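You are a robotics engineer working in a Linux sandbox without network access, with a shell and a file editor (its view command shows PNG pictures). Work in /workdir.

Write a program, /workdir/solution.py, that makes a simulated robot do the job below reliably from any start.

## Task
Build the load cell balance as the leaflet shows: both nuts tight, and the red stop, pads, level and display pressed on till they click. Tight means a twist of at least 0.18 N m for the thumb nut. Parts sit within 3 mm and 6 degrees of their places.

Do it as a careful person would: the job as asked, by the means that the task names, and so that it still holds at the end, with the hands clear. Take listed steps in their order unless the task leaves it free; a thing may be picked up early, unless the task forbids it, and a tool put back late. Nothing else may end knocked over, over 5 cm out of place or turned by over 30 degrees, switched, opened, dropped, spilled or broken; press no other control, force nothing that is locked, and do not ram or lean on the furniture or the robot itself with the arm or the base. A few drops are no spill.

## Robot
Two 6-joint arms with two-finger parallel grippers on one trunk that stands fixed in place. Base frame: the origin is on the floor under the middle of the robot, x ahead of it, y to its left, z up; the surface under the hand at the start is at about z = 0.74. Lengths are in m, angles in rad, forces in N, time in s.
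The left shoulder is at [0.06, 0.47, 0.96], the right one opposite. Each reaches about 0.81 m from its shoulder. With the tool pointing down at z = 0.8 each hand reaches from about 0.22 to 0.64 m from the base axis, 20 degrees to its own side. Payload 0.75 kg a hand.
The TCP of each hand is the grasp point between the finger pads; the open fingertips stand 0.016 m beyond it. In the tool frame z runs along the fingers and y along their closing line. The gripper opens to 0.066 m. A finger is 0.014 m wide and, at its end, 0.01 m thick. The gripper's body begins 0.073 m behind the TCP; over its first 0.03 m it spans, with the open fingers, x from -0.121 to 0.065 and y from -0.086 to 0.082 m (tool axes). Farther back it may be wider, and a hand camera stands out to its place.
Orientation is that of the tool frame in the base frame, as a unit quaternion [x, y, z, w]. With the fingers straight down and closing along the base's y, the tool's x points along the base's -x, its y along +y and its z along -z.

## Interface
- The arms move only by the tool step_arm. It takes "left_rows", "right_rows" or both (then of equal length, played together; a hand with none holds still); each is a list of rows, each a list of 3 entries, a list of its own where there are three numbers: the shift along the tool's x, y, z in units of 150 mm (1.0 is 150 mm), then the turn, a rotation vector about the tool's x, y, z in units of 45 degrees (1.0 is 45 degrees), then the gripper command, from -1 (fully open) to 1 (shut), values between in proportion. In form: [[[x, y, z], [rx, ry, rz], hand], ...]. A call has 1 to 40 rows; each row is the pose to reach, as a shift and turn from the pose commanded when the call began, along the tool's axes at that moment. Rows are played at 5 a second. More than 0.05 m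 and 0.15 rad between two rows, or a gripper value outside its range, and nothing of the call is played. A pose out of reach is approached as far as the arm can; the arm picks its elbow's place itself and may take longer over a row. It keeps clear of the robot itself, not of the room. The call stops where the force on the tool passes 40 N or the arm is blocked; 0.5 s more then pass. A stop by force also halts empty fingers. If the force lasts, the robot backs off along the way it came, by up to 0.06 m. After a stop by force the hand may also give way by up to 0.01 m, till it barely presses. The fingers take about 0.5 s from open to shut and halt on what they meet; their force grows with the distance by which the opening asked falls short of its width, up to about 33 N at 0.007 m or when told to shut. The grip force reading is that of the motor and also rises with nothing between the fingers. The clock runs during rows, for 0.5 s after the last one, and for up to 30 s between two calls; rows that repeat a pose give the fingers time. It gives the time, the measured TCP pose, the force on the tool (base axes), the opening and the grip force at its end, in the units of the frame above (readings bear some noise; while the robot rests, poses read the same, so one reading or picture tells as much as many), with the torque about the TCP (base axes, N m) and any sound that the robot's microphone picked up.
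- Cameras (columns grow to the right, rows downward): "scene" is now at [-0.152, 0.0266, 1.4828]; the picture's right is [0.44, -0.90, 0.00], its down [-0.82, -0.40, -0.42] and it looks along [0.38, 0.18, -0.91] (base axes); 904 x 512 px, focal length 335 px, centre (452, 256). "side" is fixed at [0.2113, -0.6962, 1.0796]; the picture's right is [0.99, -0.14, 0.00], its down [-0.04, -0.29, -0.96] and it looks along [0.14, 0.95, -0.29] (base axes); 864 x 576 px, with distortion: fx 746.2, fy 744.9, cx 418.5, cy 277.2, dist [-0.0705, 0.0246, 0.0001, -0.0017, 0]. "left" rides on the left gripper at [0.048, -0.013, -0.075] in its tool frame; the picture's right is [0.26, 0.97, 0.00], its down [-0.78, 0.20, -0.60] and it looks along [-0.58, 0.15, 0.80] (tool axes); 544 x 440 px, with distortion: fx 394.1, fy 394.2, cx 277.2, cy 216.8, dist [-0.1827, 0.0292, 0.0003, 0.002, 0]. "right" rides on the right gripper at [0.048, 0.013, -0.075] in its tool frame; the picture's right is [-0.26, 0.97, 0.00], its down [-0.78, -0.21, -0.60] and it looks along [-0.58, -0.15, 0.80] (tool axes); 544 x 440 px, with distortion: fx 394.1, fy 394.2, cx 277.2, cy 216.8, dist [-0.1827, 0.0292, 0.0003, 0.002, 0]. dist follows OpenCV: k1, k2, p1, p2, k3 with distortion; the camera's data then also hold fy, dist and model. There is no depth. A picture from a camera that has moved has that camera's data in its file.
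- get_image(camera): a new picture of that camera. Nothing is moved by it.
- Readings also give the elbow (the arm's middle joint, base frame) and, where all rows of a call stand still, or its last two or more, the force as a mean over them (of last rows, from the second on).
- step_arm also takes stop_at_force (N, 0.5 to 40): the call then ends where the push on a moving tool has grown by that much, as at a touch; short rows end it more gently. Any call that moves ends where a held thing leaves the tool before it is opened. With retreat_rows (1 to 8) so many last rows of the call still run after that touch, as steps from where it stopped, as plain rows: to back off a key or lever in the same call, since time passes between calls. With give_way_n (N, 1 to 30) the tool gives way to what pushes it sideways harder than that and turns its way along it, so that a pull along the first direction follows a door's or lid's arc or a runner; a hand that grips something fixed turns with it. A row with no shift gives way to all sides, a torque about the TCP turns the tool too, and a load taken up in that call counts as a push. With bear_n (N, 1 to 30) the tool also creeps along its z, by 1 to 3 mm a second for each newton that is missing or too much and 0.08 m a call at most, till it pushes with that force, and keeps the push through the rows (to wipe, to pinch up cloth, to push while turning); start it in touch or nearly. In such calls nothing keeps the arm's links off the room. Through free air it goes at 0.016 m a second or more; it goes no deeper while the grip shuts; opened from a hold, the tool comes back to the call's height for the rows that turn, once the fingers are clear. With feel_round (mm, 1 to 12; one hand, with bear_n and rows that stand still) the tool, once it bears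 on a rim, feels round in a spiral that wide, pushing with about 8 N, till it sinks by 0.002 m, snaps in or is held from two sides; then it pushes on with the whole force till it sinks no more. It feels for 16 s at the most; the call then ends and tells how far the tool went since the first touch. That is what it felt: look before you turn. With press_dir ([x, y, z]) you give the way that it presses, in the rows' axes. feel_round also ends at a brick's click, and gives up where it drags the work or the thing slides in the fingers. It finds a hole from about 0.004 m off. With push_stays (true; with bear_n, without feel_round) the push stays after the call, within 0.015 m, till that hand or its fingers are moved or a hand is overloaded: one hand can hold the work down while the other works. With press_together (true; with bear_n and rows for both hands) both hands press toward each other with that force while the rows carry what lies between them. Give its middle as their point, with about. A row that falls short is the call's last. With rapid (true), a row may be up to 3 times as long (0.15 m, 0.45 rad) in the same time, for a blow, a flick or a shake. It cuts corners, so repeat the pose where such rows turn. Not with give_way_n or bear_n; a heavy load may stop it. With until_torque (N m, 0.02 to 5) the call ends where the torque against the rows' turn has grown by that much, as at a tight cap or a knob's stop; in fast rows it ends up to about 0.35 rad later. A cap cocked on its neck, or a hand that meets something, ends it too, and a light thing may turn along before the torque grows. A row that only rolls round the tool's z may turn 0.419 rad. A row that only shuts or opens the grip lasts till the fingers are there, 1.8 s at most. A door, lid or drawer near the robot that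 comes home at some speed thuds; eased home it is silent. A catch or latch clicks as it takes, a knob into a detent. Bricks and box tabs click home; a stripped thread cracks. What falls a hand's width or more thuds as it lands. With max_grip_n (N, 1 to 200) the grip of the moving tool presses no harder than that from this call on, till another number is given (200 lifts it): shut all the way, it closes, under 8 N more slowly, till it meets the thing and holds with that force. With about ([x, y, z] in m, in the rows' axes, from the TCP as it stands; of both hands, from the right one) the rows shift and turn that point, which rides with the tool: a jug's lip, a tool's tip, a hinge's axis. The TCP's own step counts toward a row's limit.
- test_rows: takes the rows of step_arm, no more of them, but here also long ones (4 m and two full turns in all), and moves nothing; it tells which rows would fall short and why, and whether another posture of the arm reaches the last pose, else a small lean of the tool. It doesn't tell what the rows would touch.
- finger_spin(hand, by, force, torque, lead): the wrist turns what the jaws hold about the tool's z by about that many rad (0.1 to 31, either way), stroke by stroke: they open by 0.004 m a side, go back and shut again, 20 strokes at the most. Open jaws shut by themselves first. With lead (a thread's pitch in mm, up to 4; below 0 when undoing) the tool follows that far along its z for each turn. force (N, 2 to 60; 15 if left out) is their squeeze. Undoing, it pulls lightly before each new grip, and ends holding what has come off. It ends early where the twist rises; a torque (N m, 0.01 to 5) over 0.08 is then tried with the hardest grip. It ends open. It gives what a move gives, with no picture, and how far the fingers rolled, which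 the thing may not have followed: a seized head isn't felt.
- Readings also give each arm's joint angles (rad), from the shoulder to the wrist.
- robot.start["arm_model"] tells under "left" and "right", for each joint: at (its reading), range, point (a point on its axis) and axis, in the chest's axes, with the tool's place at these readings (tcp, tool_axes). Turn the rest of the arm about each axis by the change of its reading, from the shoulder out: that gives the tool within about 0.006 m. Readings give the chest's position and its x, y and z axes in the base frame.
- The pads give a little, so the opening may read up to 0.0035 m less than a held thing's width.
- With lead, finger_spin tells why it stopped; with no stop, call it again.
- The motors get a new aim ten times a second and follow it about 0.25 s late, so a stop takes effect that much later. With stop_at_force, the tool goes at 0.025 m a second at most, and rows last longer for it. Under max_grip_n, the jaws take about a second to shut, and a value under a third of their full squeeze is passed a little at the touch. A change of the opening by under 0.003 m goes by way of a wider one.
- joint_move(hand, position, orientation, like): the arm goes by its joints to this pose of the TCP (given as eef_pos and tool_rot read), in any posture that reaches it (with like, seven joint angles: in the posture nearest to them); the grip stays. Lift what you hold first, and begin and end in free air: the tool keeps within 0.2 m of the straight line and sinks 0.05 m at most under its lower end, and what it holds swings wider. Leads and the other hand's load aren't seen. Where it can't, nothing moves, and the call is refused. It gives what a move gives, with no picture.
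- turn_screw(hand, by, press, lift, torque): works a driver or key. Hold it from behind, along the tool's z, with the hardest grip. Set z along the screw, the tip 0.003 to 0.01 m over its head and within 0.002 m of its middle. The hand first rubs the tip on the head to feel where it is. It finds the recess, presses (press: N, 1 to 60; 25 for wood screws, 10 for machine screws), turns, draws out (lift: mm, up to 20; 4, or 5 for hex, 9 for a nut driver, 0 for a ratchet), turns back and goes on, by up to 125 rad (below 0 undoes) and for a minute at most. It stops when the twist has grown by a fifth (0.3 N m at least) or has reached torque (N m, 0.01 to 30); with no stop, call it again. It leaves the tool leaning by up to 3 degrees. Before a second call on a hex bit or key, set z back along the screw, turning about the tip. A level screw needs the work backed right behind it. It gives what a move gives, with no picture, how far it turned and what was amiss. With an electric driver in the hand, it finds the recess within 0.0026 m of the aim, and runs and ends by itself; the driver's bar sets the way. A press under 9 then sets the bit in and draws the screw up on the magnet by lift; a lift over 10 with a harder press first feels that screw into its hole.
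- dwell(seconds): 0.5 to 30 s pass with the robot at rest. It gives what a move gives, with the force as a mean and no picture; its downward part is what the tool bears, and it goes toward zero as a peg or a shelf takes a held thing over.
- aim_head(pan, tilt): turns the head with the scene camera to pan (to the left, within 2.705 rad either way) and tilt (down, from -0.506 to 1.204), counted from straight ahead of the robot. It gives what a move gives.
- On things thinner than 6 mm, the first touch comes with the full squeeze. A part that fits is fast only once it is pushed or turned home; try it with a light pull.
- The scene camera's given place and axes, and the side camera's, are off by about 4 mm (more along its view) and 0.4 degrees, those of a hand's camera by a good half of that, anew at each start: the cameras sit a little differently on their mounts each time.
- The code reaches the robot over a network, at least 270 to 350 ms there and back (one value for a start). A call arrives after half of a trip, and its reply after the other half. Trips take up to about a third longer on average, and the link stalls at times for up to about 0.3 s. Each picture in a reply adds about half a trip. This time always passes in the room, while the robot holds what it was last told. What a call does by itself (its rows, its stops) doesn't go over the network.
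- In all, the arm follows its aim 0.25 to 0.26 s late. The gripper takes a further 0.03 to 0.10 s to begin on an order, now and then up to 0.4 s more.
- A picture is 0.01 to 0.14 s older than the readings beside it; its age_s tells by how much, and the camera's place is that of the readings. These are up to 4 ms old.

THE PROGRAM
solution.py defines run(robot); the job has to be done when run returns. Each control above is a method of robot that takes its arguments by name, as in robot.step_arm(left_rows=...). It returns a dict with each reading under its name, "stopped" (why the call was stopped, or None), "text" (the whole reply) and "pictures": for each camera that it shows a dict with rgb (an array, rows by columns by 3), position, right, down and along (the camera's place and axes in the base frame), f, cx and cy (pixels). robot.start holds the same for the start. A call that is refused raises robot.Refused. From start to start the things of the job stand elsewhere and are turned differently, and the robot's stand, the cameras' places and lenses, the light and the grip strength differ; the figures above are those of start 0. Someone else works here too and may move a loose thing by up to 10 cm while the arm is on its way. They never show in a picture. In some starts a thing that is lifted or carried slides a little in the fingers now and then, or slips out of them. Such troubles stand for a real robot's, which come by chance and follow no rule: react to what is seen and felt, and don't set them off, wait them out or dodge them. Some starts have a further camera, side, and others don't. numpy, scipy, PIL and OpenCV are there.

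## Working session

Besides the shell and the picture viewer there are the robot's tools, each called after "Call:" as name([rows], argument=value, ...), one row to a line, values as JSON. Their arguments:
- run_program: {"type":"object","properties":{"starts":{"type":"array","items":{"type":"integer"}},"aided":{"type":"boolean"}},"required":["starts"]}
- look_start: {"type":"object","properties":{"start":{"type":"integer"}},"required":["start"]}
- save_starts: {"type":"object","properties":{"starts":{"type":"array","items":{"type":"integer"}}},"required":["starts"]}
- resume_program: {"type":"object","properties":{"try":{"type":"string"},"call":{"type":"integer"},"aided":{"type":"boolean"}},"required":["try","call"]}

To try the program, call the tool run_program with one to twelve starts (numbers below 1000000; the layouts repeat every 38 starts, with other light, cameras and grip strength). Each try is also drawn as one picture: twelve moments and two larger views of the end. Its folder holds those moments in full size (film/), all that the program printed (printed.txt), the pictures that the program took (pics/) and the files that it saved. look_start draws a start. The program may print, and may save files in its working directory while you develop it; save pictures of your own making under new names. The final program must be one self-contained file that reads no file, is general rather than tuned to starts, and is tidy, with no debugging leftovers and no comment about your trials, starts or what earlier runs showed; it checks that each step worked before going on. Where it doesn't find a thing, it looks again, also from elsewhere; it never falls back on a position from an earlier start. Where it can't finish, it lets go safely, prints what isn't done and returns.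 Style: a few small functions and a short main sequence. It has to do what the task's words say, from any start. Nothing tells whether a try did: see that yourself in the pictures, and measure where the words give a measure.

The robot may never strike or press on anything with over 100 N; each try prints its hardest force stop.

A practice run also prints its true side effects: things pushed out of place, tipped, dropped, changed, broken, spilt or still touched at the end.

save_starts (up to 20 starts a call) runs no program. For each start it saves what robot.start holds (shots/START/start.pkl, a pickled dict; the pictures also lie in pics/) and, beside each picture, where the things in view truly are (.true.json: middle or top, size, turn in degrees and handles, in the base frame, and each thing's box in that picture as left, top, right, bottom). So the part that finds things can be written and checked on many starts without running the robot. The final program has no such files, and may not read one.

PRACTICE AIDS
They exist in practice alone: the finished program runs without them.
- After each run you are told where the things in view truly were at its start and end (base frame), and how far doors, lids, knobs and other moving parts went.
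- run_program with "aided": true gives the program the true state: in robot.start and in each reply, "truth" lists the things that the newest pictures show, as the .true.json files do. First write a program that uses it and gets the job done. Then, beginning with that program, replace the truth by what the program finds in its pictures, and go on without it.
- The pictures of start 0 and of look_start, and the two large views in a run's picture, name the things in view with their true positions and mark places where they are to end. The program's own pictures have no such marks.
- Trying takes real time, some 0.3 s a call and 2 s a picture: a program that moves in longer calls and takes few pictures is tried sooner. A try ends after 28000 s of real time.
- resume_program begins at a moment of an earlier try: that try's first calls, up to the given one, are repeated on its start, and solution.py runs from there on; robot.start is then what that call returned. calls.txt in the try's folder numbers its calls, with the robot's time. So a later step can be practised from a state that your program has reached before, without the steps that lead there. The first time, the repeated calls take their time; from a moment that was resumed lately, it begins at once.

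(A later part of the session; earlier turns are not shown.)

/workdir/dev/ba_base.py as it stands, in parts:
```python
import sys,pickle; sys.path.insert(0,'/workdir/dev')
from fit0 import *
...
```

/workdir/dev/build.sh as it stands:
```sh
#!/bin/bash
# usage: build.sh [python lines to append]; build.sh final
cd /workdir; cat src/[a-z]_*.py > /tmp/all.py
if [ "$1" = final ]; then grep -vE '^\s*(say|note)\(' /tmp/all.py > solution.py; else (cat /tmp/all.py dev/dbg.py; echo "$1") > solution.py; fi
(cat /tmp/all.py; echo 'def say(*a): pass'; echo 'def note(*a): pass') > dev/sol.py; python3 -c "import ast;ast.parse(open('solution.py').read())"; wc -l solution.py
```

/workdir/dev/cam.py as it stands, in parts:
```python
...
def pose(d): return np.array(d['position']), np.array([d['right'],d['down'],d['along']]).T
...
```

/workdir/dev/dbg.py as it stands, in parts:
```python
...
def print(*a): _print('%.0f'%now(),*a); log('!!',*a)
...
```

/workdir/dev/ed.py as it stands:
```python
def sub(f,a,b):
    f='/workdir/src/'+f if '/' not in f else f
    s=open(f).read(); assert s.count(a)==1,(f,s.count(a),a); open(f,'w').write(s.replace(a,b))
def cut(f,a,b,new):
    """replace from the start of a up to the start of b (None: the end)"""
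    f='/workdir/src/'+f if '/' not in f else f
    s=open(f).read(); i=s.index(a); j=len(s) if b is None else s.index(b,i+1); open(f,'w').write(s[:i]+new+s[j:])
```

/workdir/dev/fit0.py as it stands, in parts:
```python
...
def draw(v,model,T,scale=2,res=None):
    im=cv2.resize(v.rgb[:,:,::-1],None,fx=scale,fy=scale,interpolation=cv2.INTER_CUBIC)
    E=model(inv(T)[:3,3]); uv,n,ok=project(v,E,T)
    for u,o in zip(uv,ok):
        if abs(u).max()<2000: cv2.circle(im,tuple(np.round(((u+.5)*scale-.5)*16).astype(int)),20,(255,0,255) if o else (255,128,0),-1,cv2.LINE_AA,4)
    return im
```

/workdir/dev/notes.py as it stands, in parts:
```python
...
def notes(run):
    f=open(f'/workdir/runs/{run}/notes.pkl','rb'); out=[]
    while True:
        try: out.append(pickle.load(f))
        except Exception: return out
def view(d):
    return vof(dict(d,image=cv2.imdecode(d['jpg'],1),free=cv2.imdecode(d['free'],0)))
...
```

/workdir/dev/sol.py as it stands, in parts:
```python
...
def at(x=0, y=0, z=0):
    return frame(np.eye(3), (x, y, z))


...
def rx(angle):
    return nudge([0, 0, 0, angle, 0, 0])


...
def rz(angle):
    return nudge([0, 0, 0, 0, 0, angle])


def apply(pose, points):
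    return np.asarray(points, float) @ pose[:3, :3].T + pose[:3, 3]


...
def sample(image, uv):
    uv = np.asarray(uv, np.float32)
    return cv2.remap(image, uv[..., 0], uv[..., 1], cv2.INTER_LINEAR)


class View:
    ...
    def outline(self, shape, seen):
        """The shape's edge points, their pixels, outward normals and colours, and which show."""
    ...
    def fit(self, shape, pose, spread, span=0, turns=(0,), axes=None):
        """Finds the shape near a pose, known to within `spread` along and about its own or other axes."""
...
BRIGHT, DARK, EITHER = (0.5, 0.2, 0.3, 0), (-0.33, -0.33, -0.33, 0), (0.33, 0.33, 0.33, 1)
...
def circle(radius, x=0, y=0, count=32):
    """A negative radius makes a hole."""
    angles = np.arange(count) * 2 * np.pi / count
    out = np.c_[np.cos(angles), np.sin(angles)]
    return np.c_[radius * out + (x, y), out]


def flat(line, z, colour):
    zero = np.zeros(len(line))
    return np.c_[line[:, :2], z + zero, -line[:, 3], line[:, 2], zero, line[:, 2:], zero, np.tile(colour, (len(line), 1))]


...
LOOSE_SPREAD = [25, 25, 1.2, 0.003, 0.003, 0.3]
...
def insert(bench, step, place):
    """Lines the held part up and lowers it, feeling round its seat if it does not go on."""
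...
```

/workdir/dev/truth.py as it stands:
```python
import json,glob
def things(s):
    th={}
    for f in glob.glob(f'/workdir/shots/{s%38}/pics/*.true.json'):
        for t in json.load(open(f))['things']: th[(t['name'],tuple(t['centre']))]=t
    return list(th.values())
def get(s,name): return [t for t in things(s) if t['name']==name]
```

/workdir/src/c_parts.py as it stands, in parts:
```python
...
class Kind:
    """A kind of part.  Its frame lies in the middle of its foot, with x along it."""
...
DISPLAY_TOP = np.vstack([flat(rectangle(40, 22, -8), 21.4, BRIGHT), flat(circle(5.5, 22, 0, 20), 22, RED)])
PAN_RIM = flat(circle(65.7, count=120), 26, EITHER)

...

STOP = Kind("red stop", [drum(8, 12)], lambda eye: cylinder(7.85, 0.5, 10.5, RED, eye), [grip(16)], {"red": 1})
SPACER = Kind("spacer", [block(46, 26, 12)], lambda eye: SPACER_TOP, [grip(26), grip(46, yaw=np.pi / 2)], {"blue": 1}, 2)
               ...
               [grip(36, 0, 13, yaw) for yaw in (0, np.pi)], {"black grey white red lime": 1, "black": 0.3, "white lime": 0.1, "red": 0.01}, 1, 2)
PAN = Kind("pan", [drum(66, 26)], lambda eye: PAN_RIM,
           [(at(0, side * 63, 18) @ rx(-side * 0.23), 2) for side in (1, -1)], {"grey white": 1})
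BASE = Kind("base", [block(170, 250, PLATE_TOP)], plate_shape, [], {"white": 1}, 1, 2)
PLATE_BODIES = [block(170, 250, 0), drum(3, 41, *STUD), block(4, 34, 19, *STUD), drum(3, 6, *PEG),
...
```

Call:
run_program(starts=[0,3,27,46,48,51], aided=true)

```text
start 0: the program ran to its end; ended at 292 s after 135 calls; force stops 0; side effects: none; picture: runs/027_start0/film.png
truly, at the start (base frame, m): blue spacer middle [0.371, 0.468, 0.746], turned -43.0 degrees; bar load cell middle [0.371, 0.355, 0.765], turned 5.0 degrees; blue spacer middle [0.506, 0.344, 0.746], turned -120.0 degrees; pan carrier middle [0.309, -0.108, 0.748], turned 179.0 degrees; round pan middle [0.525, -0.159, 0.753], turned -180.0 degrees; overload stop middle [0.266, 0.397, 0.746], turned -37.0 degrees; thumb nut middle [0.4, 0.29, 0.747], turned -66.0 degrees; thumb nut middle [0.503, 0.285, 0.747], turned 69.0 degrees; bubble level middle [0.547, 0.193, 0.748], turned -132.0 degrees; display module middle [0.497, 0.113, 0.751], turned 96.0 degrees; pan pad middle [0.253, 0.162, 0.749], turned -105.0 degrees; pan pad middle [0.33, 0.404, 0.749], turned 79.0 degrees; pan pad middle [0.481, -0.068, 0.749], turned -135.0 degrees; pan pad middle [0.52, -0.034, 0.749], turned 103.0 degrees; balance base middle [0.365, 0.13, 0.768], turned -90.0 degrees; yellow tipped slug middle [0.35, -0.31, 0.76], turned 0.0 degrees
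truly, at the end (base frame, m): blue spacer middle [0.371, 0.468, 0.746], turned -43.0 degrees; bar load cell middle [0.371, 0.355, 0.765], turned 5.0 degrees; blue spacer middle [0.506, 0.344, 0.746], turned -120.0 degrees; pan carrier middle [0.309, -0.108, 0.748], turned 179.0 degrees; round pan middle [0.447, -0.158, 0.753], turned -146.0 degrees; overload stop middle [0.266, 0.397, 0.746], turned -37.0 degrees; thumb nut middle [0.4, 0.29, 0.747], turned -66.0 degrees; thumb nut middle [0.503, 0.285, 0.747], turned 69.0 degrees; bubble level middle [0.547, 0.193, 0.748], turned -132.0 degrees; display module middle [0.497, 0.113, 0.751], turned 96.0 degrees; pan pad middle [0.253, 0.162, 0.749], turned -105.0 degrees; pan pad middle [0.33, 0.404, 0.749], turned 79.0 degrees; pan pad middle [0.481, -0.068, 0.749], turned -135.0 degrees; pan pad middle [0.52, -0.034, 0.749], turned 103.0 degrees; check weight body middle [0.385, -0.46, 0.788], turned -90.0 degrees; blue weight case middle [0.3, 0.58, 0.748], turned -84.0 degrees

start 3: the program ran to its end; ended at 300 s after 140 calls; force stops 0; side effects: none; picture: runs/027_start3/film.png
truly, at the start (base frame, m): blue spacer middle [0.572, 0.261, 0.746], turned -127.0 degrees; bar load cell middle [0.345, 0.293, 0.765], turned 71.0 degrees; blue spacer middle [0.546, 0.341, 0.746], turned 5.0 degrees; pan carrier middle [0.368, -0.276, 0.748], turned -89.0 degrees; round pan middle [0.527, -0.268, 0.753], turned -73.0 degrees; overload stop middle [0.599, 0.188, 0.746], turned 29.0 degrees; thumb nut middle [0.469, 0.168, 0.747], turned 60.0 degrees; thumb nut middle [0.358, 0.171, 0.747], turned 127.0 degrees; bubble level middle [0.606, 0.116, 0.748], turned -148.0 degrees;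 display module middle [0.571, -0.051, 0.751], turned 122.0 degrees; pan pad middle [0.476, 0.238, 0.749], turned 12.0 degrees; pan pad middle [0.489, 0.348, 0.749], turned 70.0 degrees; pan pad middle [0.522, 0.171, 0.749], turned -38.0 degrees; pan pad middle [0.297, 0.02, 0.749], turned 72.0 degrees; balance base middle [0.415, -0.02, 0.768], turned -90.0 degrees; blue weight case middle [0.35, 0.43, 0.748], turned -84.0 degrees
truly, at the end (base frame, m): blue spacer middle [0.572, 0.261, 0.746], turned -127.0 degrees; bar load cell middle [0.345, 0.293, 0.765], turned 71.0 degrees; blue spacer middle [0.546, 0.341, 0.746], turned 5.0 degrees; pan carrier middle [0.368, -0.276, 0.748], turned -89.0 degrees; round pan middle [0.51, -0.231, 0.753], turned -77.0 degrees; overload stop middle [0.599, 0.188, 0.746], turned 29.0 degrees; thumb nut middle [0.469, 0.168, 0.747], turned 60.0 degrees; thumb nut middle [0.358, 0.171, 0.747], turned 127.0 degrees; bubble level middle [0.606, 0.116, 0.748], turned -148.0 degrees; display module middle [0.571, -0.051, 0.751], turned 122.0 degrees; pan pad middle [0.476, 0.238, 0.749], turned 12.0 degrees; pan pad middle [0.489, 0.348, 0.749], turned 70.0 degrees; pan pad middle [0.522, 0.171, 0.749], turned -38.0 degrees; pan pad middle [0.297, 0.02, 0.749], turned 72.0 degrees; green tipped slug middle [0.355, -0.46, 0.76], turned 0.0 degrees; yellow tipped slug middle [0.4, -0.46, 0.76], turned 0.0 degrees

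start 27: the program ran to its end; ended at 101 s after 34 calls; force stops 0; side effects: none; picture: runs/027_start27/film.png
truly, at the start (base frame, m): blue spacer middle [0.317, 0.355, 0.746], turned 127.0 degrees; bar load cell middle [0.379, 0.418, 0.765], turned -90.0 degrees; blue spacer middle [0.624, 0.432, 0.746], turned 82.0 degrees; pan carrier middle [0.395, -0.12, 0.748], turned 82.0 degrees; round pan middle [0.552, -0.081, 0.753], turned 173.0 degrees; overload stop middle [0.524, 0.189, 0.746], turned -47.0 degrees; thumb nut middle [0.308, 0.423, 0.747], turned -102.0 degrees; thumb nut middle [0.562, 0.332, 0.747], turned -170.0 degrees; bubble level middle [0.528, 0.281, 0.748], turned -88.0 degrees; display module middle [0.596, 0.182, 0.751], turned 7.0 degrees; pan pad middle [0.5, 0.02, 0.749], turned 94.0 degrees; pan pad middle [0.48, 0.527, 0.749], turned -114.0 degrees; pan pad middle [0.507, 0.383, 0.749], turned -1.0 degrees; pan pad middle [0.399, -0.007, 0.749], turned 29.0 degrees; balance base middle [0.415, 0.18, 0.768], turned -90.0 degrees; blue weight case middle [0.35, 0.63, 0.748], turned -84.0 degrees
truly, at the end (base frame, m): blue spacer middle [0.317, 0.355, 0.746], turned 127.0 degrees; bar load cell middle [0.379, 0.418, 0.765], turned -90.0 degrees; blue spacer middle [0.624, 0.432, 0.746], turned 82.0 degrees; pan carrier middle [0.395, -0.12, 0.748], turned 82.0 degrees; round pan middle [0.518, -0.144, 0.753], turned 172.0 degrees; overload stop middle [0.524, 0.189, 0.746], turned -47.0 degrees; thumb nut middle [0.308, 0.423, 0.747], turned -102.0 degrees; thumb nut middle [0.562, 0.332, 0.747], turned -170.0 degrees; bubble level middle [0.528, 0.281, 0.748], turned -88.0 degrees; display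 module middle [0.596, 0.182, 0.751], turned 7.0 degrees; pan pad middle [0.5, 0.02, 0.749], turned 94.0 degrees; pan pad middle [0.48, 0.527, 0.749], turned -114.0 degrees; pan pad middle [0.507, 0.383, 0.749], turned -1.0 degrees; pan pad middle [0.399, -0.007, 0.749], turned 29.0 degrees; check weight body middle [0.435, -0.41, 0.788], turned -90.0 degrees; blue weight case middle [0.35, 0.63, 0.748], turned -84.0 degrees
90 the pan is not where it seemed to be

start 46: the program ran to its end; ended at 288 s after 133 calls; force stops 0; side effects: none; picture: runs/027_start46/film.png
truly, at the start (base frame, m): blue spacer middle [0.398, 0.402, 0.746], turned -83.0 degrees; bar load cell middle [0.285, 0.336, 0.765], turned -86.0 degrees; blue spacer middle [0.243, 0.076, 0.746], turned -99.0 degrees; pan carrier middle [0.304, -0.19, 0.748], turned 22.0 degrees; round pan middle [0.477, -0.187, 0.753], turned 20.0 degrees; overload stop middle [0.353, 0.35, 0.746], turned 40.0 degrees; thumb nut middle [0.472, 0.403, 0.747], turned -129.0 degrees; thumb nut middle [0.503, -0.035, 0.747], turned -97.0 degrees; bubble level middle [0.501, 0.112, 0.748], turned 83.0 degrees; display module middle [0.473, 0.292, 0.751], turned 176.0 degrees; pan pad middle [0.528, 0.052, 0.749], turned 48.0 degrees; pan pad middle [0.489, 0.023, 0.749], turned -121.0 degrees; pan pad middle [0.595, 0.051, 0.749], turned 24.0 degrees; pan pad middle [0.381, 0.286, 0.749], turned -16.0 degrees; balance base middle [0.365, 0.08, 0.768], turned -90.0 degrees; red weight tin middle [0.395, 0.535, 0.748], turned -102.0 degrees
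truly, at the end (base frame, m): blue spacer middle [0.398, 0.402, 0.746], turned -83.0 degrees; bar load cell middle [0.285, 0.336, 0.765], turned -86.0 degrees; blue spacer middle [0.243, 0.076, 0.746], turned -99.0 degrees; pan carrier middle [0.304, -0.19, 0.748], turned 22.0 degrees; round pan middle [0.509, -0.198, 0.753], turned 23.0 degrees; overload stop middle [0.353, 0.35, 0.746], turned 40.0 degrees; thumb nut middle [0.472, 0.403, 0.747], turned -129.0 degrees; thumb nut middle [0.503, -0.035, 0.747], turned -97.0 degrees; bubble level middle [0.501, 0.112, 0.748], turned 83.0 degrees; display module middle [0.473, 0.292, 0.751], turned 176.0 degrees; pan pad middle [0.528, 0.052, 0.749], turned 48.0 degrees; pan pad middle [0.489, 0.023, 0.749], turned -121.0 degrees; pan pad middle [0.595, 0.051, 0.749], turned 24.0 degrees; pan pad middle [0.381, 0.286, 0.749], turned -16.0 degrees; check weight body middle [0.385, -0.51, 0.788], turned -90.0 degrees; yellow tipped slug middle [0.35, -0.36, 0.76], turned 0.0 degrees

start 48: the program ran to its end; ended at 285 s after 136 calls; force stops 0; side effects: none; picture: runs/027_start48/film.png
truly, at the start (base frame, m): blue spacer middle [0.498, 0.142, 0.746], turned -89.0 degrees; bar load cell middle [0.287, 0.21, 0.765], turned -106.0 degrees; blue spacer middle [0.429, 0.184, 0.746], turned 174.0 degrees; pan carrier middle [0.292, -0.321, 0.748], turned 25.0 degrees; round pan middle [0.455, -0.34, 0.753], turned 81.0 degrees; overload stop middle [0.557, -0.004, 0.746], turned 142.0 degrees; thumb nut middle [0.612, 0.282, 0.747], turned 98.0 degrees; thumb nut middle [0.576, 0.14, 0.747], turned -61.0 degrees; bubble level middle [0.418, 0.124, 0.748], turned 62.0 degrees; display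 module middle [0.559, -0.126, 0.751], turned -105.0 degrees; pan pad middle [0.546, 0.23, 0.749], turned -44.0 degrees; pan pad middle [0.379, 0.245, 0.749], turned 102.0 degrees; pan pad middle [0.563, 0.326, 0.749], turned 133.0 degrees; pan pad middle [0.486, -0.041, 0.749], turned 61.0 degrees; white load cell carton middle [0.485, 0.378, 0.748], turned -94.0 degrees; red weight tin middle [0.395, 0.385, 0.748], turned -102.0 degrees
truly, at the end (base frame, m): blue spacer middle [0.498, 0.142, 0.746], turned -89.0 degrees; bar load cell middle [0.287, 0.21, 0.765], turned -106.0 degrees; blue spacer middle [0.429, 0.184, 0.746], turned 174.0 degrees; pan carrier middle [0.292, -0.321, 0.748], turned 25.0 degrees; round pan middle [0.429, -0.342, 0.753], turned 118.0 degrees; overload stop middle [0.557, -0.004, 0.746], turned 142.0 degrees; thumb nut middle [0.612, 0.282, 0.747], turned 98.0 degrees; thumb nut middle [0.576, 0.14, 0.747], turned -61.0 degrees; bubble level middle [0.418, 0.124, 0.748], turned 62.0 degrees; display module middle [0.559, -0.126, 0.751], turned -105.0 degrees; pan pad middle [0.546, 0.23, 0.749], turned -44.0 degrees; pan pad middle [0.379, 0.245, 0.749], turned 102.0 degrees; pan pad middle [0.563, 0.326, 0.749], turned 133.0 degrees; pan pad middle [0.486, -0.041, 0.749], turned 61.0 degrees; yellow tipped slug middle [0.35, -0.51, 0.76], turned 0.0 degrees; green tipped slug middle [0.305, -0.51, 0.76], turned 0.0 degrees
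truly, parts that move: brown mailer right inner wall turns from 90 (shut) to 0 (open) degrees: 0 at the start, 0 to 0 on the way, 0 at the end; brown mailer right wall top turns from 90 (shut) to 0 (open) degrees: 0 at the start, 0 to 0 on the way, 0 at the end

start 51: the program ran to its end; ended at 306 s after 136 calls; force stops 0; side effects: none; picture: runs/027_start51/film.png
truly, at the start (base frame, m): blue spacer middle [0.43, 0.493, 0.746], turned 166.0 degrees; bar load cell middle [0.352, 0.399, 0.765], turned 85.0 degrees; blue spacer middle [0.559, 0.306, 0.746], turned 106.0 degrees; pan carrier middle [0.351, -0.174, 0.748], turned 149.0 degrees; round pan middle [0.544, -0.093, 0.753], turned 19.0 degrees; overload stop middle [0.529, 0.073, 0.746], turned -57.0 degrees; thumb nut middle [0.573, 0.412, 0.747], turned 84.0 degrees; thumb nut middle [0.514, 0.433, 0.747], turned -115.0 degrees; bubble level middle [0.518, 0.366, 0.748], turned -167.0 degrees; display module middle [0.443, 0.34, 0.751], turned -108.0 degrees; pan pad middle [0.608, 0.136, 0.749], turned -133.0 degrees; pan pad middle [0.572, 0.122, 0.749], turned -47.0 degrees; pan pad middle [0.547, 0.233, 0.749], turned -89.0 degrees; pan pad middle [0.302, 0.249, 0.749], turned -70.0 degrees; check weight body middle [0.435, -0.46, 0.788], turned -90.0 degrees; yellow tipped slug middle [0.4, -0.31, 0.76], turned 0.0 degrees
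truly, at the end (base frame, m): blue spacer middle [0.43, 0.493, 0.746], turned 166.0 degrees; bar load cell middle [0.352, 0.399, 0.765], turned 85.0 degrees; blue spacer middle [0.559, 0.306, 0.746], turned 106.0 degrees; pan carrier middle [0.351, -0.174, 0.748], turned 149.0 degrees; round pan middle [0.527, -0.078, 0.753], turned 22.0 degrees; overload stop middle [0.529, 0.073, 0.746], turned -57.0 degrees; thumb nut middle [0.573, 0.412, 0.747], turned 84.0 degrees; thumb nut middle [0.514, 0.433, 0.747], turned -115.0 degrees; bubble level middle [0.518, 0.366, 0.748], turned -167.0 degrees; display module middle [0.443, 0.34, 0.751], turned -108.0 degrees; pan pad middle [0.608, 0.136, 0.749], turned -133.0 degrees; pan pad middle [0.572, 0.122, 0.749], turned -47.0 degrees; pan pad middle [0.547, 0.233, 0.749], turned -89.0 degrees; pan pad middle [0.302, 0.249, 0.749], turned -70.0 degrees; check weight body middle [0.435, -0.46, 0.788], turned -90.0 degrees; blue weight case middle [0.35, 0.58, 0.748], turned -84.0 degrees
```

```bash
cd /workdir; grep -hE "trial|grip |moved" runs/027_*/log.txt | cut -c1-60 | paste - - - - | sed -E 's/ +/ /g' | cut -c1-170; cat > dev/pan_off2.py <<'E'
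from notes import *
import glob,os
np.set_printoptions(precision=1,suppress=True,linewidth=200)
def cen(n,name='round pan'):
    T=[t for t in n['truth'] if name in t['name']]; return (np.array(T[0]['centre'])*1000,T[0]['tilt'],T[0]['yaw']) if T else None
for d in sorted(glob.glob('/workdir/runs/027*')):
    N=notes(os.path.basename(d)); out=''
    for i,n in enumerate(N):
        if n['tag'] in('sight','gripped0','gripped1') and cen(n): out+=' %s %s t%d y%d'%(n['tag'][-2:],cen(n)[0][:2],*cen(n)[1:])
        if n['tag']=='hover':
            p=N[i-1]; b=cen(n,'base'); c=cen(n)
            bt=at(*b[0][:2],754)@rz(np.radians(b[2]+90))
            e=apply(inv(p['prior'])@n['fit'],(0,0,13))-apply(inv(bt),c[0])
            print(os.path.basename(d)[4:],i,'err',e,'tilt',c[1],out[-100:]); out=''
E
dev/py dev/pan_off2.py
```

```text
 trial 0 right 0.04	 grip 3.4 [-1.59 -1.25 -0.66]	 moved [-1.42 -0.26 0.28]	 grip 3.3 [-0.78 -0.22 1.03]
 trial 1 right 0.04	 grip 2.6 [ 0.5 -1.03 0.21]	 moved [3.26 6.58 0.28]	 grip 2.3 [-1.08 -0.4 -0.8 ]
 trial 2 right 0.04	 grip 2.2 [-0.74 -0.68 -1.17]	 moved [-1.54 0.68 0.23]	 grip 2.2 [-1.65 -1.02 -1.13]
 trial 3 right 0.04	 grip 2.2 [-1.12 -1.68 -2.36]	 moved [-0.88 0.78 0.23]	 grip 2.4 [-1.62 -1.09 -2.13]
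 trial 0 right 0.0	 grip 4.0 [-0.89 -0.24 -1.24]	 moved [ 0.65 1.18 -0.04]	 grip 3.8 [0.22 0.27 0.78]
 trial 1 right 0.0	 grip 2.7 [0.47 0.72 1.41]	 moved [ 3.89 -1.33 0.01]	 grip 2.5 [-0.51 1.41 -2.34]
 trial 2 right 0.0	 grip 3.1 [-2.18 0.49 0.02]	 moved [ 2.33 -2.18 -0.08]	 grip 2.3 [-1.39 0.4 -0. ]
 trial 3 right 0.0	 grip 2.3 [-1.04 1.64 -0.13]	 moved [ 1.24 -0.71 -0.1 ]	 grip 2.6 [-0.28 0.22 -2.7 ]
 trial 0 right 0.0	 grip 3.9 [-1.43 -1.51 -0.35]	 moved [1.43 1. 0.42]	 grip 3.8 [-1.29 -1.27 -0. ]
 trial 1 right 0.0	 grip 4.1 [-0.63 -1.27 -0.24]	 moved [0.24 0.19 0.34]	 grip 0.0 [-0.73 -1.02 0.04]
 trial 2 right 0.0	 grip 2.2 [-1.26 -1.08 0.15]	 moved [2.28 3.62 0.21]	 grip 2.4 [-1.22 -0.82 -0.1 ]
 trial 3 right 0.0	 grip 2.4 [ 0.32 -0.98 0.08]	 moved [-0.62 0.67 0.28]	 grip 2.2 [-0.46 -0.94 0.54]
 trial 0 right 0.0	 grip 3.9 [-2.09 -1.97 -0.31]	 moved [ 1.02 -0.03 -0.12]	 grip 4.1 [-0.23 0.47 1.33]
 trial 1 right 0.0	 grip 2.7 [-0.14 0.47 2.03]	 moved [ 2.44 -2.41 -0.16]	 grip 0.0 [-0.81 0.17 0.54]
 trial 2 right 0.0	 grip 3.7 [-0.98 1.7 -0.58]	 moved [ 2.04 -0.74 -0.02]	 grip 3.8 [-2.25 0.36 0.2 ]
 trial 3 right 0.0	 grip 3.2 [-0.33 1.68 -0.14]	 moved [ 6.64 -0.94 -0.5 ]	 grip 3.1 [-1.97 1.21 0.28]
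 trial 0 right 0.44	 grip 4.5 [-0.81 -1.07 0.19]	 moved [1.26 2.16 0.48]	 grip 4.3 [-0. -0.91 0.44]
 trial 1 right 0.44	 grip 4.6 [ 0.48 -0.51 2.15]	 moved [1.5 2.7 0.49]	 grip 4.8 [0.03 0.15 1.06]
 trial 2 right 0.44	 grip 4.4 [-0.67 -0.18 0.33]	 moved [0.59 2.34 0.4 ]	 grip 4.2 [-1.46 -0.07 -1.07]
 trial 3 right 0.44	 grip 4.3 [-0.29 -0.4 0.3 ]	 moved [1.63 3.15 0.61]	 grip 4.4 [ 0.51 -0.67 0.82]
start0 17 err [-0.4 -0.3  1.4] tilt 3 ht [ 525. -159.] t0 y-180 d0 [ 524. -159.] t0 y178 ht [ 524. -159.] t0 y177 d1 [ 524. -159.] t0 y178
start0 25 err [-0.2 -0.8  0.8] tilt 2 [ 445. -157.] t0 y-160 d0 [ 449. -150.] t0 y-153 ht [ 449. -151.] t0 y-153 d1 [ 450. -151.] t0 y-153
start0 33 err [-0.4 -1.9  0.5] tilt 1 [ 505. -161.] t0 y-149 d0 [ 504. -160.] t0 y-149 ht [ 504. -160.] t0 y-150 d1 [ 505. -160.] t0 y-150
start0 41 err [-0.3 -2.4  0.8] tilt 2 [ 561. -122.] t0 y-125 d0 [ 560. -121.] t0 y-125 ht [ 560. -121.] t0 y-125 d1 [ 562. -121.] t0 y-125
start3 18 err [ 1.2 -0.   1.3] tilt 2  ht [ 527. -268.] t0 y-73 d0 [ 528. -267.] t0 y-72 ht [ 528. -267.] t0 y-72 d1 [ 527. -266.] t0 y-72
start3 26 err [-0.3 -1.3 -0.2] tilt 2  ht [ 509. -232.] t0 y-66 d0 [ 514. -233.] t0 y-70 ht [ 514. -233.] t0 y-70 d1 [ 514. -232.] t1 y-69
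start3 34 err [-0.5 -1.4  1.4] tilt 2  ht [ 508. -230.] t0 y-68 d0 [ 510. -232.] t0 y-68 ht [ 511. -231.] t0 y-68 d1 [ 511. -231.] t0 y-68
start3 42 err [-1.1 -0.6  0.3] tilt 2  ht [ 563. -256.] t0 y-85 d0 [ 565. -257.] t0 y-86 ht [ 565. -257.] t0 y-86 d1 [ 565. -257.] t0 y-86
start46 17 err [-0.2 -2.1  1.1] tilt 2  y20 ht [ 477. -187.] t0 y20 d0 [ 479. -186.] t0 y21 ht [ 479. -186.] t0 y21 d1 [ 480. -186.] t0 y20
start46 25 err [-68.3 254.1 106.4] tilt 0  y28 ht [ 443. -135.] t0 y28 d0 [ 443. -135.] t0 y28 ht [ 444. -135.] t0 y28 d1 [ 458. -198.] t0 y28
start46 34 err [-0.5 -1.1  3.5] tilt 2  y27 ht [ 464. -199.] t0 y27 d0 [ 466. -195.] t0 y30 ht [ 466. -195.] t0 y30 d1 [ 466. -195.] t0 y30
start46 42 err [-0.6 -0.9  0.5] tilt 2  y25 ht [ 503. -137.] t0 y25 d0 [ 503. -137.] t0 y25 ht [ 503. -137.] t0 y25 d1 [ 504. -137.] t0 y25
start48 18 err [-0.4 -1.1  0.8] tilt 2  y81 ht [ 455. -340.] t0 y81 d0 [ 457. -339.] t0 y81 ht [ 457. -339.] t0 y81 d1 [ 457. -339.] t0 y81
start48 26 err [-48.2 203.4  99.1] tilt 0  y83 ht [ 495. -296.] t0 y83 d0 [ 498. -298.] t0 y80 ht [ 498. -298.] t0 y81 d1 [ 436. -297.] t0 y80
start48 35 err [-3.9 -2.5  0.8] tilt 2  y80 ht [ 437. -303.] t0 y80 d0 [ 439. -304.] t0 y78 ht [ 439. -304.] t0 y78 d1 [ 443. -304.] t0 y77
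start48 43 err [-2.9 -2.5 -0.5] tilt 2  y87 ht [ 529. -242.] t0 y87 d0 [ 537. -243.] t0 y80 ht [ 537. -243.] t0 y80 d1 [ 539. -242.] t0 y80
start51 18 err [-0.8  0.3  0.8] tilt 2 -93.] t0 y19 ht [544. -93.] t0 y19 d0 [546. -92.] t0 y20 ht [546. -92.] t0 y20 d1 [547. -92.] t0 y20
start51 26 err [-0.   0.9  2.7] tilt 4  y10 ht [ 553. -158.] t0 y10 d0 [ 554. -156.] t0 y11 ht [ 554. -156.] t0 y11 d1 [ 554. -156.] t0 y10
start51 34 err [-0.3 -0.   1.1] tilt 2 -78.] t0 y12 ht [525. -78.] t0 y12 d0 [525. -77.] t0 y12 ht [525. -76.] t0 y12 d1 [526. -75.] t0 y13
start51 42 err [-1.5  2.2  0.9] tilt 2 . -100.] t0 y5 ht [ 583. -100.] t0 y5 d0 [584. -98.] t0 y6 ht [585. -98.] t0 y6 d1 [584. -98.] t0 y5
```

```bash
cd /workdir; cat > dev/t.py <<'E'
from notes import *
ims=[]
for s,tags in (0,(15,17)),(3,(32,34)),(51,(32,34)):
    N=notes('027_start%d'%s)
    for i in tags:
        n=N[i]; v=view(n)
        items=[(lambda eye,r=r,z=z:flat(circle(r,count=90),z,EITHER),n['fit']) for r,z in ((66,26),(59,0),(59,7))]
        im=draw(v,items,mask=False,text='%d:%d %s'%(s,i,n['tag']),gamma=1); ims.append(im[:440,:700] if s!=51 or 1 else im)
cv2.imwrite('/tmp/n.png',np.vstack([np.hstack(ims[i:i+2]) for i in range(0,6,2)]))
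E
dev/py dev/t.py
```

```text
(no output)
```

View /tmp/n.png

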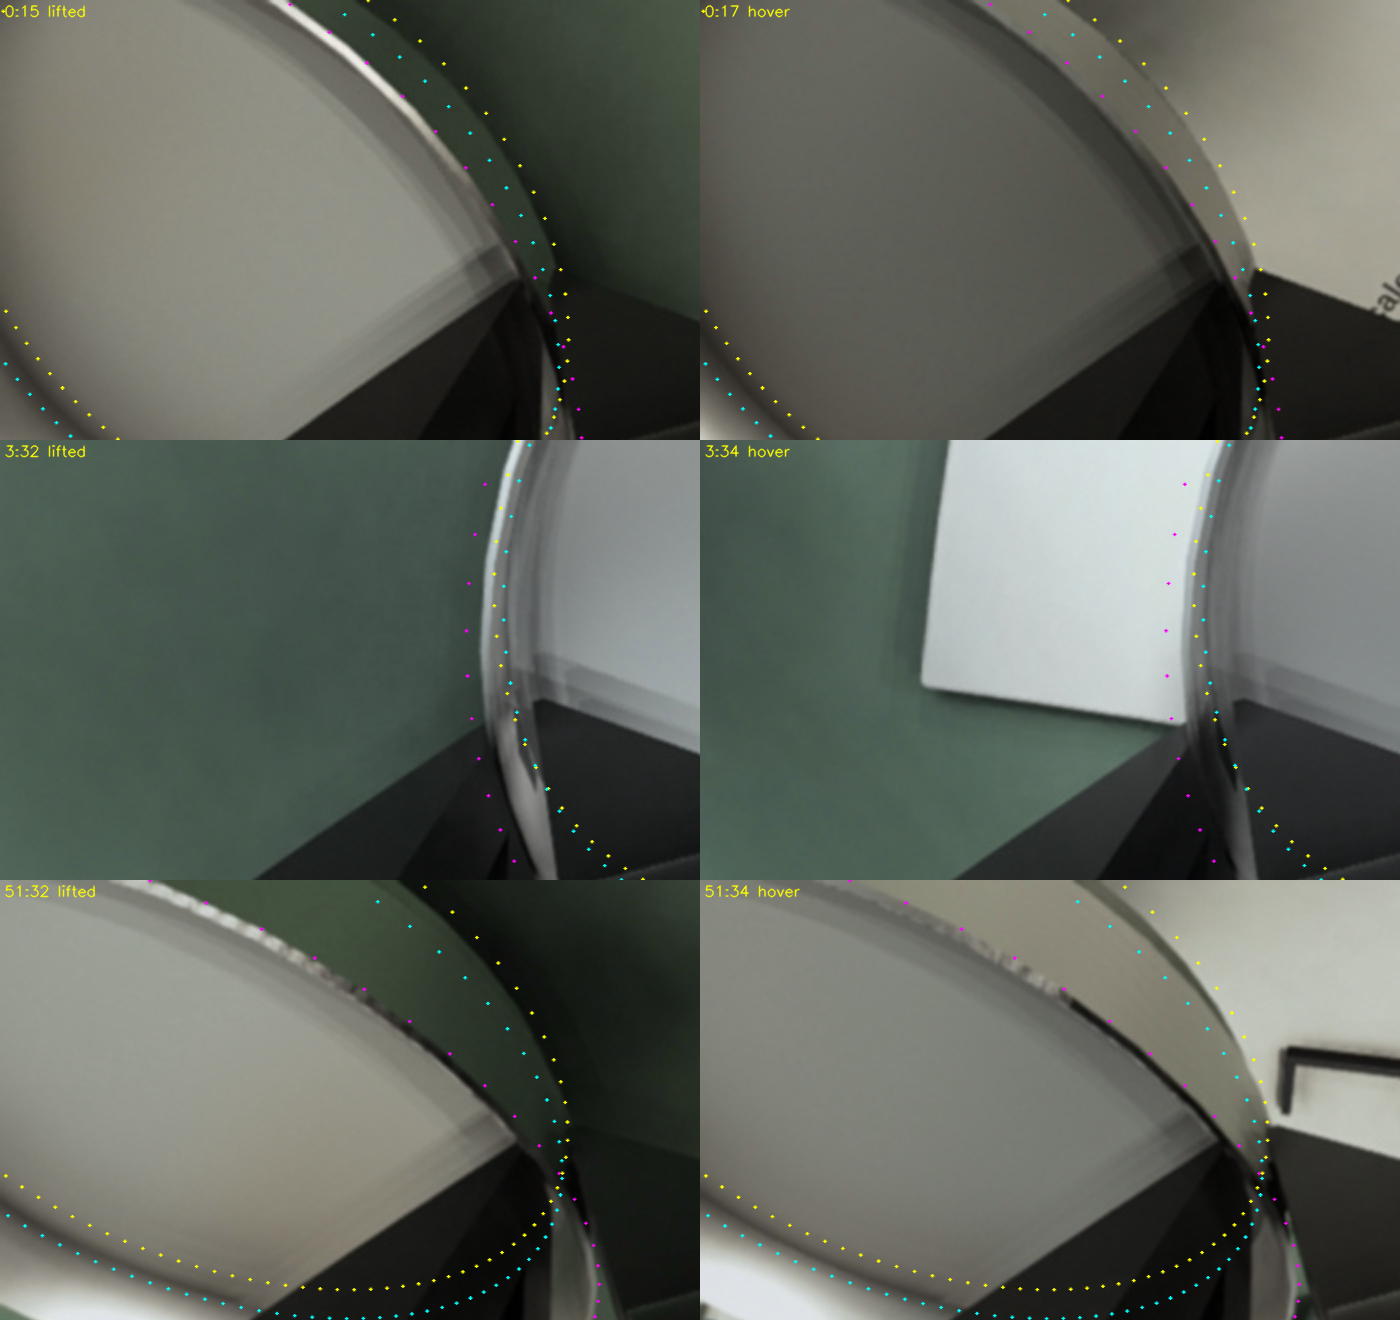

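```bash
cd /workdir; cat > dev/t.py <<'E'
from notes import *
import glob,os
V=[]
for d in sorted(glob.glob('/workdir/runs/02[57]*')):
    for n in notes(os.path.basename(d)):
        if n['kind']=='pan' and n['tag']=='sight' and n['share']>0.93 and n['hits']>90: V.append((view(n),n['fit']))
print(len(V)); V=V[::2]
def score(r,z,col):
    s=[]
    for v,p in V:
        _,uv,nn,c,ok=v.outline(lambda e:flat(circle(r,count=90),z,col),inv(v.pose)@p)
        a=sample(v.image,(uv-1.5*nn)[None])[0].mean(1); b=sample(v.image,(uv+1.5*nn)[None])[0].mean(1)
        s.append(((a-b)/((a+b)/2+25))[ok].mean())
    return np.mean(s)
rs=np.arange(52,61,1.0); print('   ',rs)
for z in 3,5,7,9,11,13: print(z,np.array([score(r,z,BRIGHT) for r in rs]))
rs=np.arange(63,68,0.5); print('   ',rs)
for z in 25,26,27: print(z,np.array([score(r,z,BRIGHT) for r in rs]))
E
dev/py dev/t.py
```

```text
51
    [52. 53. 54. 55. 56. 57. 58. 59. 60.]
3 [0.04  0.041 0.064 0.095 0.117 0.129 0.134 0.132 0.111]
5 [0.058 0.042 0.043 0.069 0.101 0.125 0.152 0.177 0.158]
7 [0.075 0.056 0.041 0.054 0.086 0.119 0.155 0.213 0.234]
9 [0.084 0.081 0.071 0.062 0.076 0.114 0.179 0.248 0.189]
11 [0.063 0.092 0.11  0.11  0.108 0.113 0.126 0.137 0.077]
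13 [ 0.057  0.076  0.12   0.151  0.129  0.057 -0.     0.015  0.057]
    [63.  63.5 64.  64.5 65.  65.5 66.  66.5 67.  67.5]
25 [-0.091 -0.118 -0.099  0.025  0.237  0.406  0.444  0.364  0.254  0.173]
26 [-0.057 -0.07  -0.062  0.03   0.239  0.457  0.527  0.432  0.254  0.113]
27 [0.014 0.043 0.064 0.102 0.202 0.348 0.434 0.382 0.236 0.094]
```

```bash
cd /workdir; cat > /tmp/e.py <<'E'
import sys; sys.path.insert(0,'/workdir/dev')
from ed import *
sub('c_parts.py','PAN_RIM = flat(circle(65.7, count=120), 26, EITHER)','PAN_RIM, PAN_FLOOR = flat(circle(66, count=120), 26, EITHER), flat(circle(59.2, count=80), 8, BRIGHT)')
sub('c_parts.py','''STOP = Kind(''','''def pan_shape(eye):
    return np.vstack([PAN_RIM, PAN_FLOOR[PAN_FLOOR[:, 6:8] @ eye[:2] < 56 + 0.3 * eye[2]]])


STOP = Kind(''')
sub('c_parts.py','lambda eye: PAN_RIM,\n           [(at(0, side * 63, 18) @ rx(-side * 0.23), 2)','pan_shape, [(at(0, side * 62.5, 18) @ rx(-side * 0.25), 2)')
sub('c_parts.py',' for side in (1, -1)], {"grey white": 1})',' for side in (1, -1)],\n           {"grey white": 1})')
E
python3 /tmp/e.py; dev/build.sh; cat > dev/pan_off.py <<'E'
from notes import *
np.set_printoptions(precision=1,suppress=True,linewidth=200)
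for s in (0,1,27,3,30,46,48,51,52,59,64):
    N=notes('025_start%d'%s); k=0; out=[]; ph=[]
    for i,n in enumerate(N):
        if n['kind']=='pan' and n['tag']=='sight':
            f=view(n).fit(PAN.shape,n['prior'],LOOSE_SPREAD,60); ph.append('%.2f'%f.share)
        if n['kind']=='pan' and n['tag']=='built' and k<2:
            k+=1
            T=[t for t in n['truth'] if 'round pan' in t['name']]; base=[t for t in n['truth'] if 'base' in t['name']]
            if not T or not base: continue
            bt=at(*np.array(base[0]['centre'][:2])*1000,754)@rz(np.radians(base[0]['yaw']+90))
            c=apply(N[i-1]['prior']@inv(bt),np.array(T[0]['centre'])*1000)
            v=view(n); prior=n['prior']@at(z=-6)
            f=max((v.fit(PAN.shape,prior,[5,5,3,0.06,0.06,0.01],span) for span in (0,30)),key=quality)
            out.append('%.2f %3d %s t%.1f'%(f.share,f.hits,apply(f.pose,(0,0,13))-c,np.degrees(np.arccos(f.pose[2,2]))))
    print(s,'t%d'%T[0]['tilt'],' | '.join(out),' '.join(ph))
E
dev/py dev/pan_off.py
```

```text
1446 solution.py
0 t0 0.79  72 [ 0.3  0.6 -0.7] t0.2 | 0.68  67 [ 1.5  0.5 -1.4] t0.9 0.99 0.97 0.85 0.87 0.89 0.82 0.12 0.23 0.34 0.09 0.35 0.36 0.31
1 t0 0.78  64 [ 0.7  0.1 -1.1] t0.2 | 0.82  75 [ 0.2 -0.8  0.1] t1.2 0.99 0.98 0.88 0.12 0.10 0.12 0.08 0.04 0.23
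27 t2 0.77  74 [-2.8 -5.1 -0.4] t1.6 | 0.82  32 [-1.1 -0.6 -0.8] t2.4 0.97 0.83
3 t5 0.71  61 [ 4.2  1.4 -2. ] t1.3 | 0.70  81 [ 0.3 -0.1 -0.5] t4.5 0.99 0.98 0.83 0.13 0.09 0.14 0.03 0.06 0.07
30 t0 0.74  67 [ 1.   0.7 -2.4] t0.3 | 0.51  37 [ -5.1 -11.7  -2. ] t6.2 0.97 0.82 0.17 0.10 0.14 0.07 0.12 0.07
46 t4 0.73  66 [-2.5 -3.3 -0.2] t2.4 | 0.46  38 [-0.7 -6.9 -1.2] t0.9 0.97 0.84 0.10 0.12 0.11 0.09 0.09 0.06
48 t0 0.74  57 [-1.8 -0.4 -0.9] t1.3 | 0.78  69 [ 0.4  0.1 -0.2] t1.4 0.99 0.97 0.81
51 t0 0.67  57 [-2.3 -0.1  0.3] t1.6 | 0.71  25 [-1.   1.4 -0.6] t0.3 0.94 0.95 0.82 0.41 0.56 0.58 0.59 0.17 0.57 0.55 0.44 0.46 0.61 0.59
52 t0 0.77  67 [ 0.4  0.5 -1.2] t0.4 | 0.79  73 [-0.8 -0.6  0.1] t1.3 0.97 0.96 0.84
59 t2 0.74  60 [ 2.1  0.5 -1.7] t2.1 | 0.76  64 [ 1.5 -0.2 -1.4] t1.0 0.96 0.82 0.10 0.09 0.11 0.10 0.02 0.07
64 t3 0.72  64 [ 3.5  4.  -0.9] t1.6 | 0.57  26 [ 1.8  6.8 -1.8] t2.1 0.96 0.96 0.86 0.12 0.09 0.13 0.06
```

```bash
cd /workdir; cat > dev/t.py <<'E'
from notes import *
import glob,os,collections
S=collections.defaultdict(list)
for d in sorted(glob.glob('/workdir/runs/025*')+glob.glob('/workdir/runs/019*')):
    for n in notes(os.path.basename(d)):
        if n['tag']=='sight' and n['kind']!='pan': S[n['kind']].append(n['share'])
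for k,v in S.items(): print(k,len(v),np.sort(v)[:9].round(2))
E
dev/py dev/t.py; cat dev/plan_off.py; ls shots | tr '\n' ' '
```

```text
red stop 55 [0.   0.   0.82 0.82 0.84 0.89 0.89 0.89 0.92]
spacer 77 [0.85 0.85 0.85 0.85 0.86 0.86 0.86 0.86 0.86]
load cell 252 [0.03 0.62 0.62 0.62 0.62 0.62 0.62 0.62 0.62]
thumb nut 99 [0.   0.27 0.28 0.32 0.59 0.77 0.79 0.79 0.8 ]
pad 113 [0.79 0.81 0.81 0.83 0.86 0.86 0.88 0.9  0.93]
carrier 32 [0.59 0.61 0.62 0.63 0.63 0.65 0.67 0.67 0.7 ]
level 31 [0.79 0.82 0.9  0.93 0.93 0.93 0.93 0.96 0.96]
display 41 [0.74 0.74 0.76 0.77 0.78 0.78 0.78 0.79 0.79]
from viz import *
from truth import things
import time, types
NAMES={'blue spacer':SPACER,'bar load cell':CELL,'pan carrier':CARRIER,'round pan':PAN,'overload stop':STOP,'thumb nut':NUT,'bubble level':LEVEL,'display module':DISPLAY,'pan pad':PAD}
def tpose(t): return at(t['centre'][0]*1000,t['centre'][1]*1000,TABLE)@rz(np.radians(t['yaw']))
def fake(s):
    class R: start=None
    R.start=pickle.load(open(f'shots/{s}/start.pkl','rb')); T=things(s)
    b=Bench(R); b.loose=[Thing(NAMES[t['name']],tpose(t)) for t in T if t['name'] in NAMES]
    b.plate=find_base(View(R.start['pictures']['scene']))
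    B=[t for t in T if 'balance base' in t['name']]
    b.plate=at(round((b.plate[0,3]-15)/50)*50+15,round((b.plate[1,3]-30)/50)*50+30,754)
    if B: b.plate=at(*tpose(B[0])[:2,3],754)
    b.clutter[:,:int((b.plate[0,3]-135-150)/3)]+=2; b.clutter[:,int((b.plate[0,3]+230-150)/3):]+=2
    return b
if __name__=='__main__':
  for s in map(int,sys.argv[1:]):
    b=fake(s); t0=time.time(); out=[]
    for st in STEPS:
        o=st.name+':'; th=None
        for k in range(9):
            if not any(t.kind is st.kind for t in b.loose): o+='-'; break
            try: plan,g=choose(b,k<5)
            except Trouble: o+='FAIL'; break
            th=plan.thing
            o+='%s%s%d%s%s'%('' if plan.due else '['+th.kind.name+']',g.arm.side[0].upper(),round(np.degrees(g.lean)),'s%.1f'%g.skew if g.skew else '','w' if g.width==46 else '')
            g.hold=rz(-g.skew)@g.hold; g.skew=0
            c,to,seated=plan.onward(g)
            if seated: b.loose.remove(th); break
            o+='>'; th.pose=to
        b.built[st.name]=Thing(st.kind,b.seat(st)); out.append(o)
        if 'FAIL' in o or '-'==o[-1]: b.loose=[t for t in b.loose if any(t.kind is x.kind for x in b.to_do)]
    print(s,b.plate[:2,3].round(),'%.0fs'%(time.time()-t0),' '.join(out).replace('first ','').replace('second ','').replace('pad ','p').replace('red ','').replace('load ',''),flush=True)
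0 1 10 11 12 13 14 15 16 17 18 19 2 20 21 22 23 24 25 26 27 28 29 3 30 31 32 33 34 35 36 37 4 5 6 7 8 9 
```

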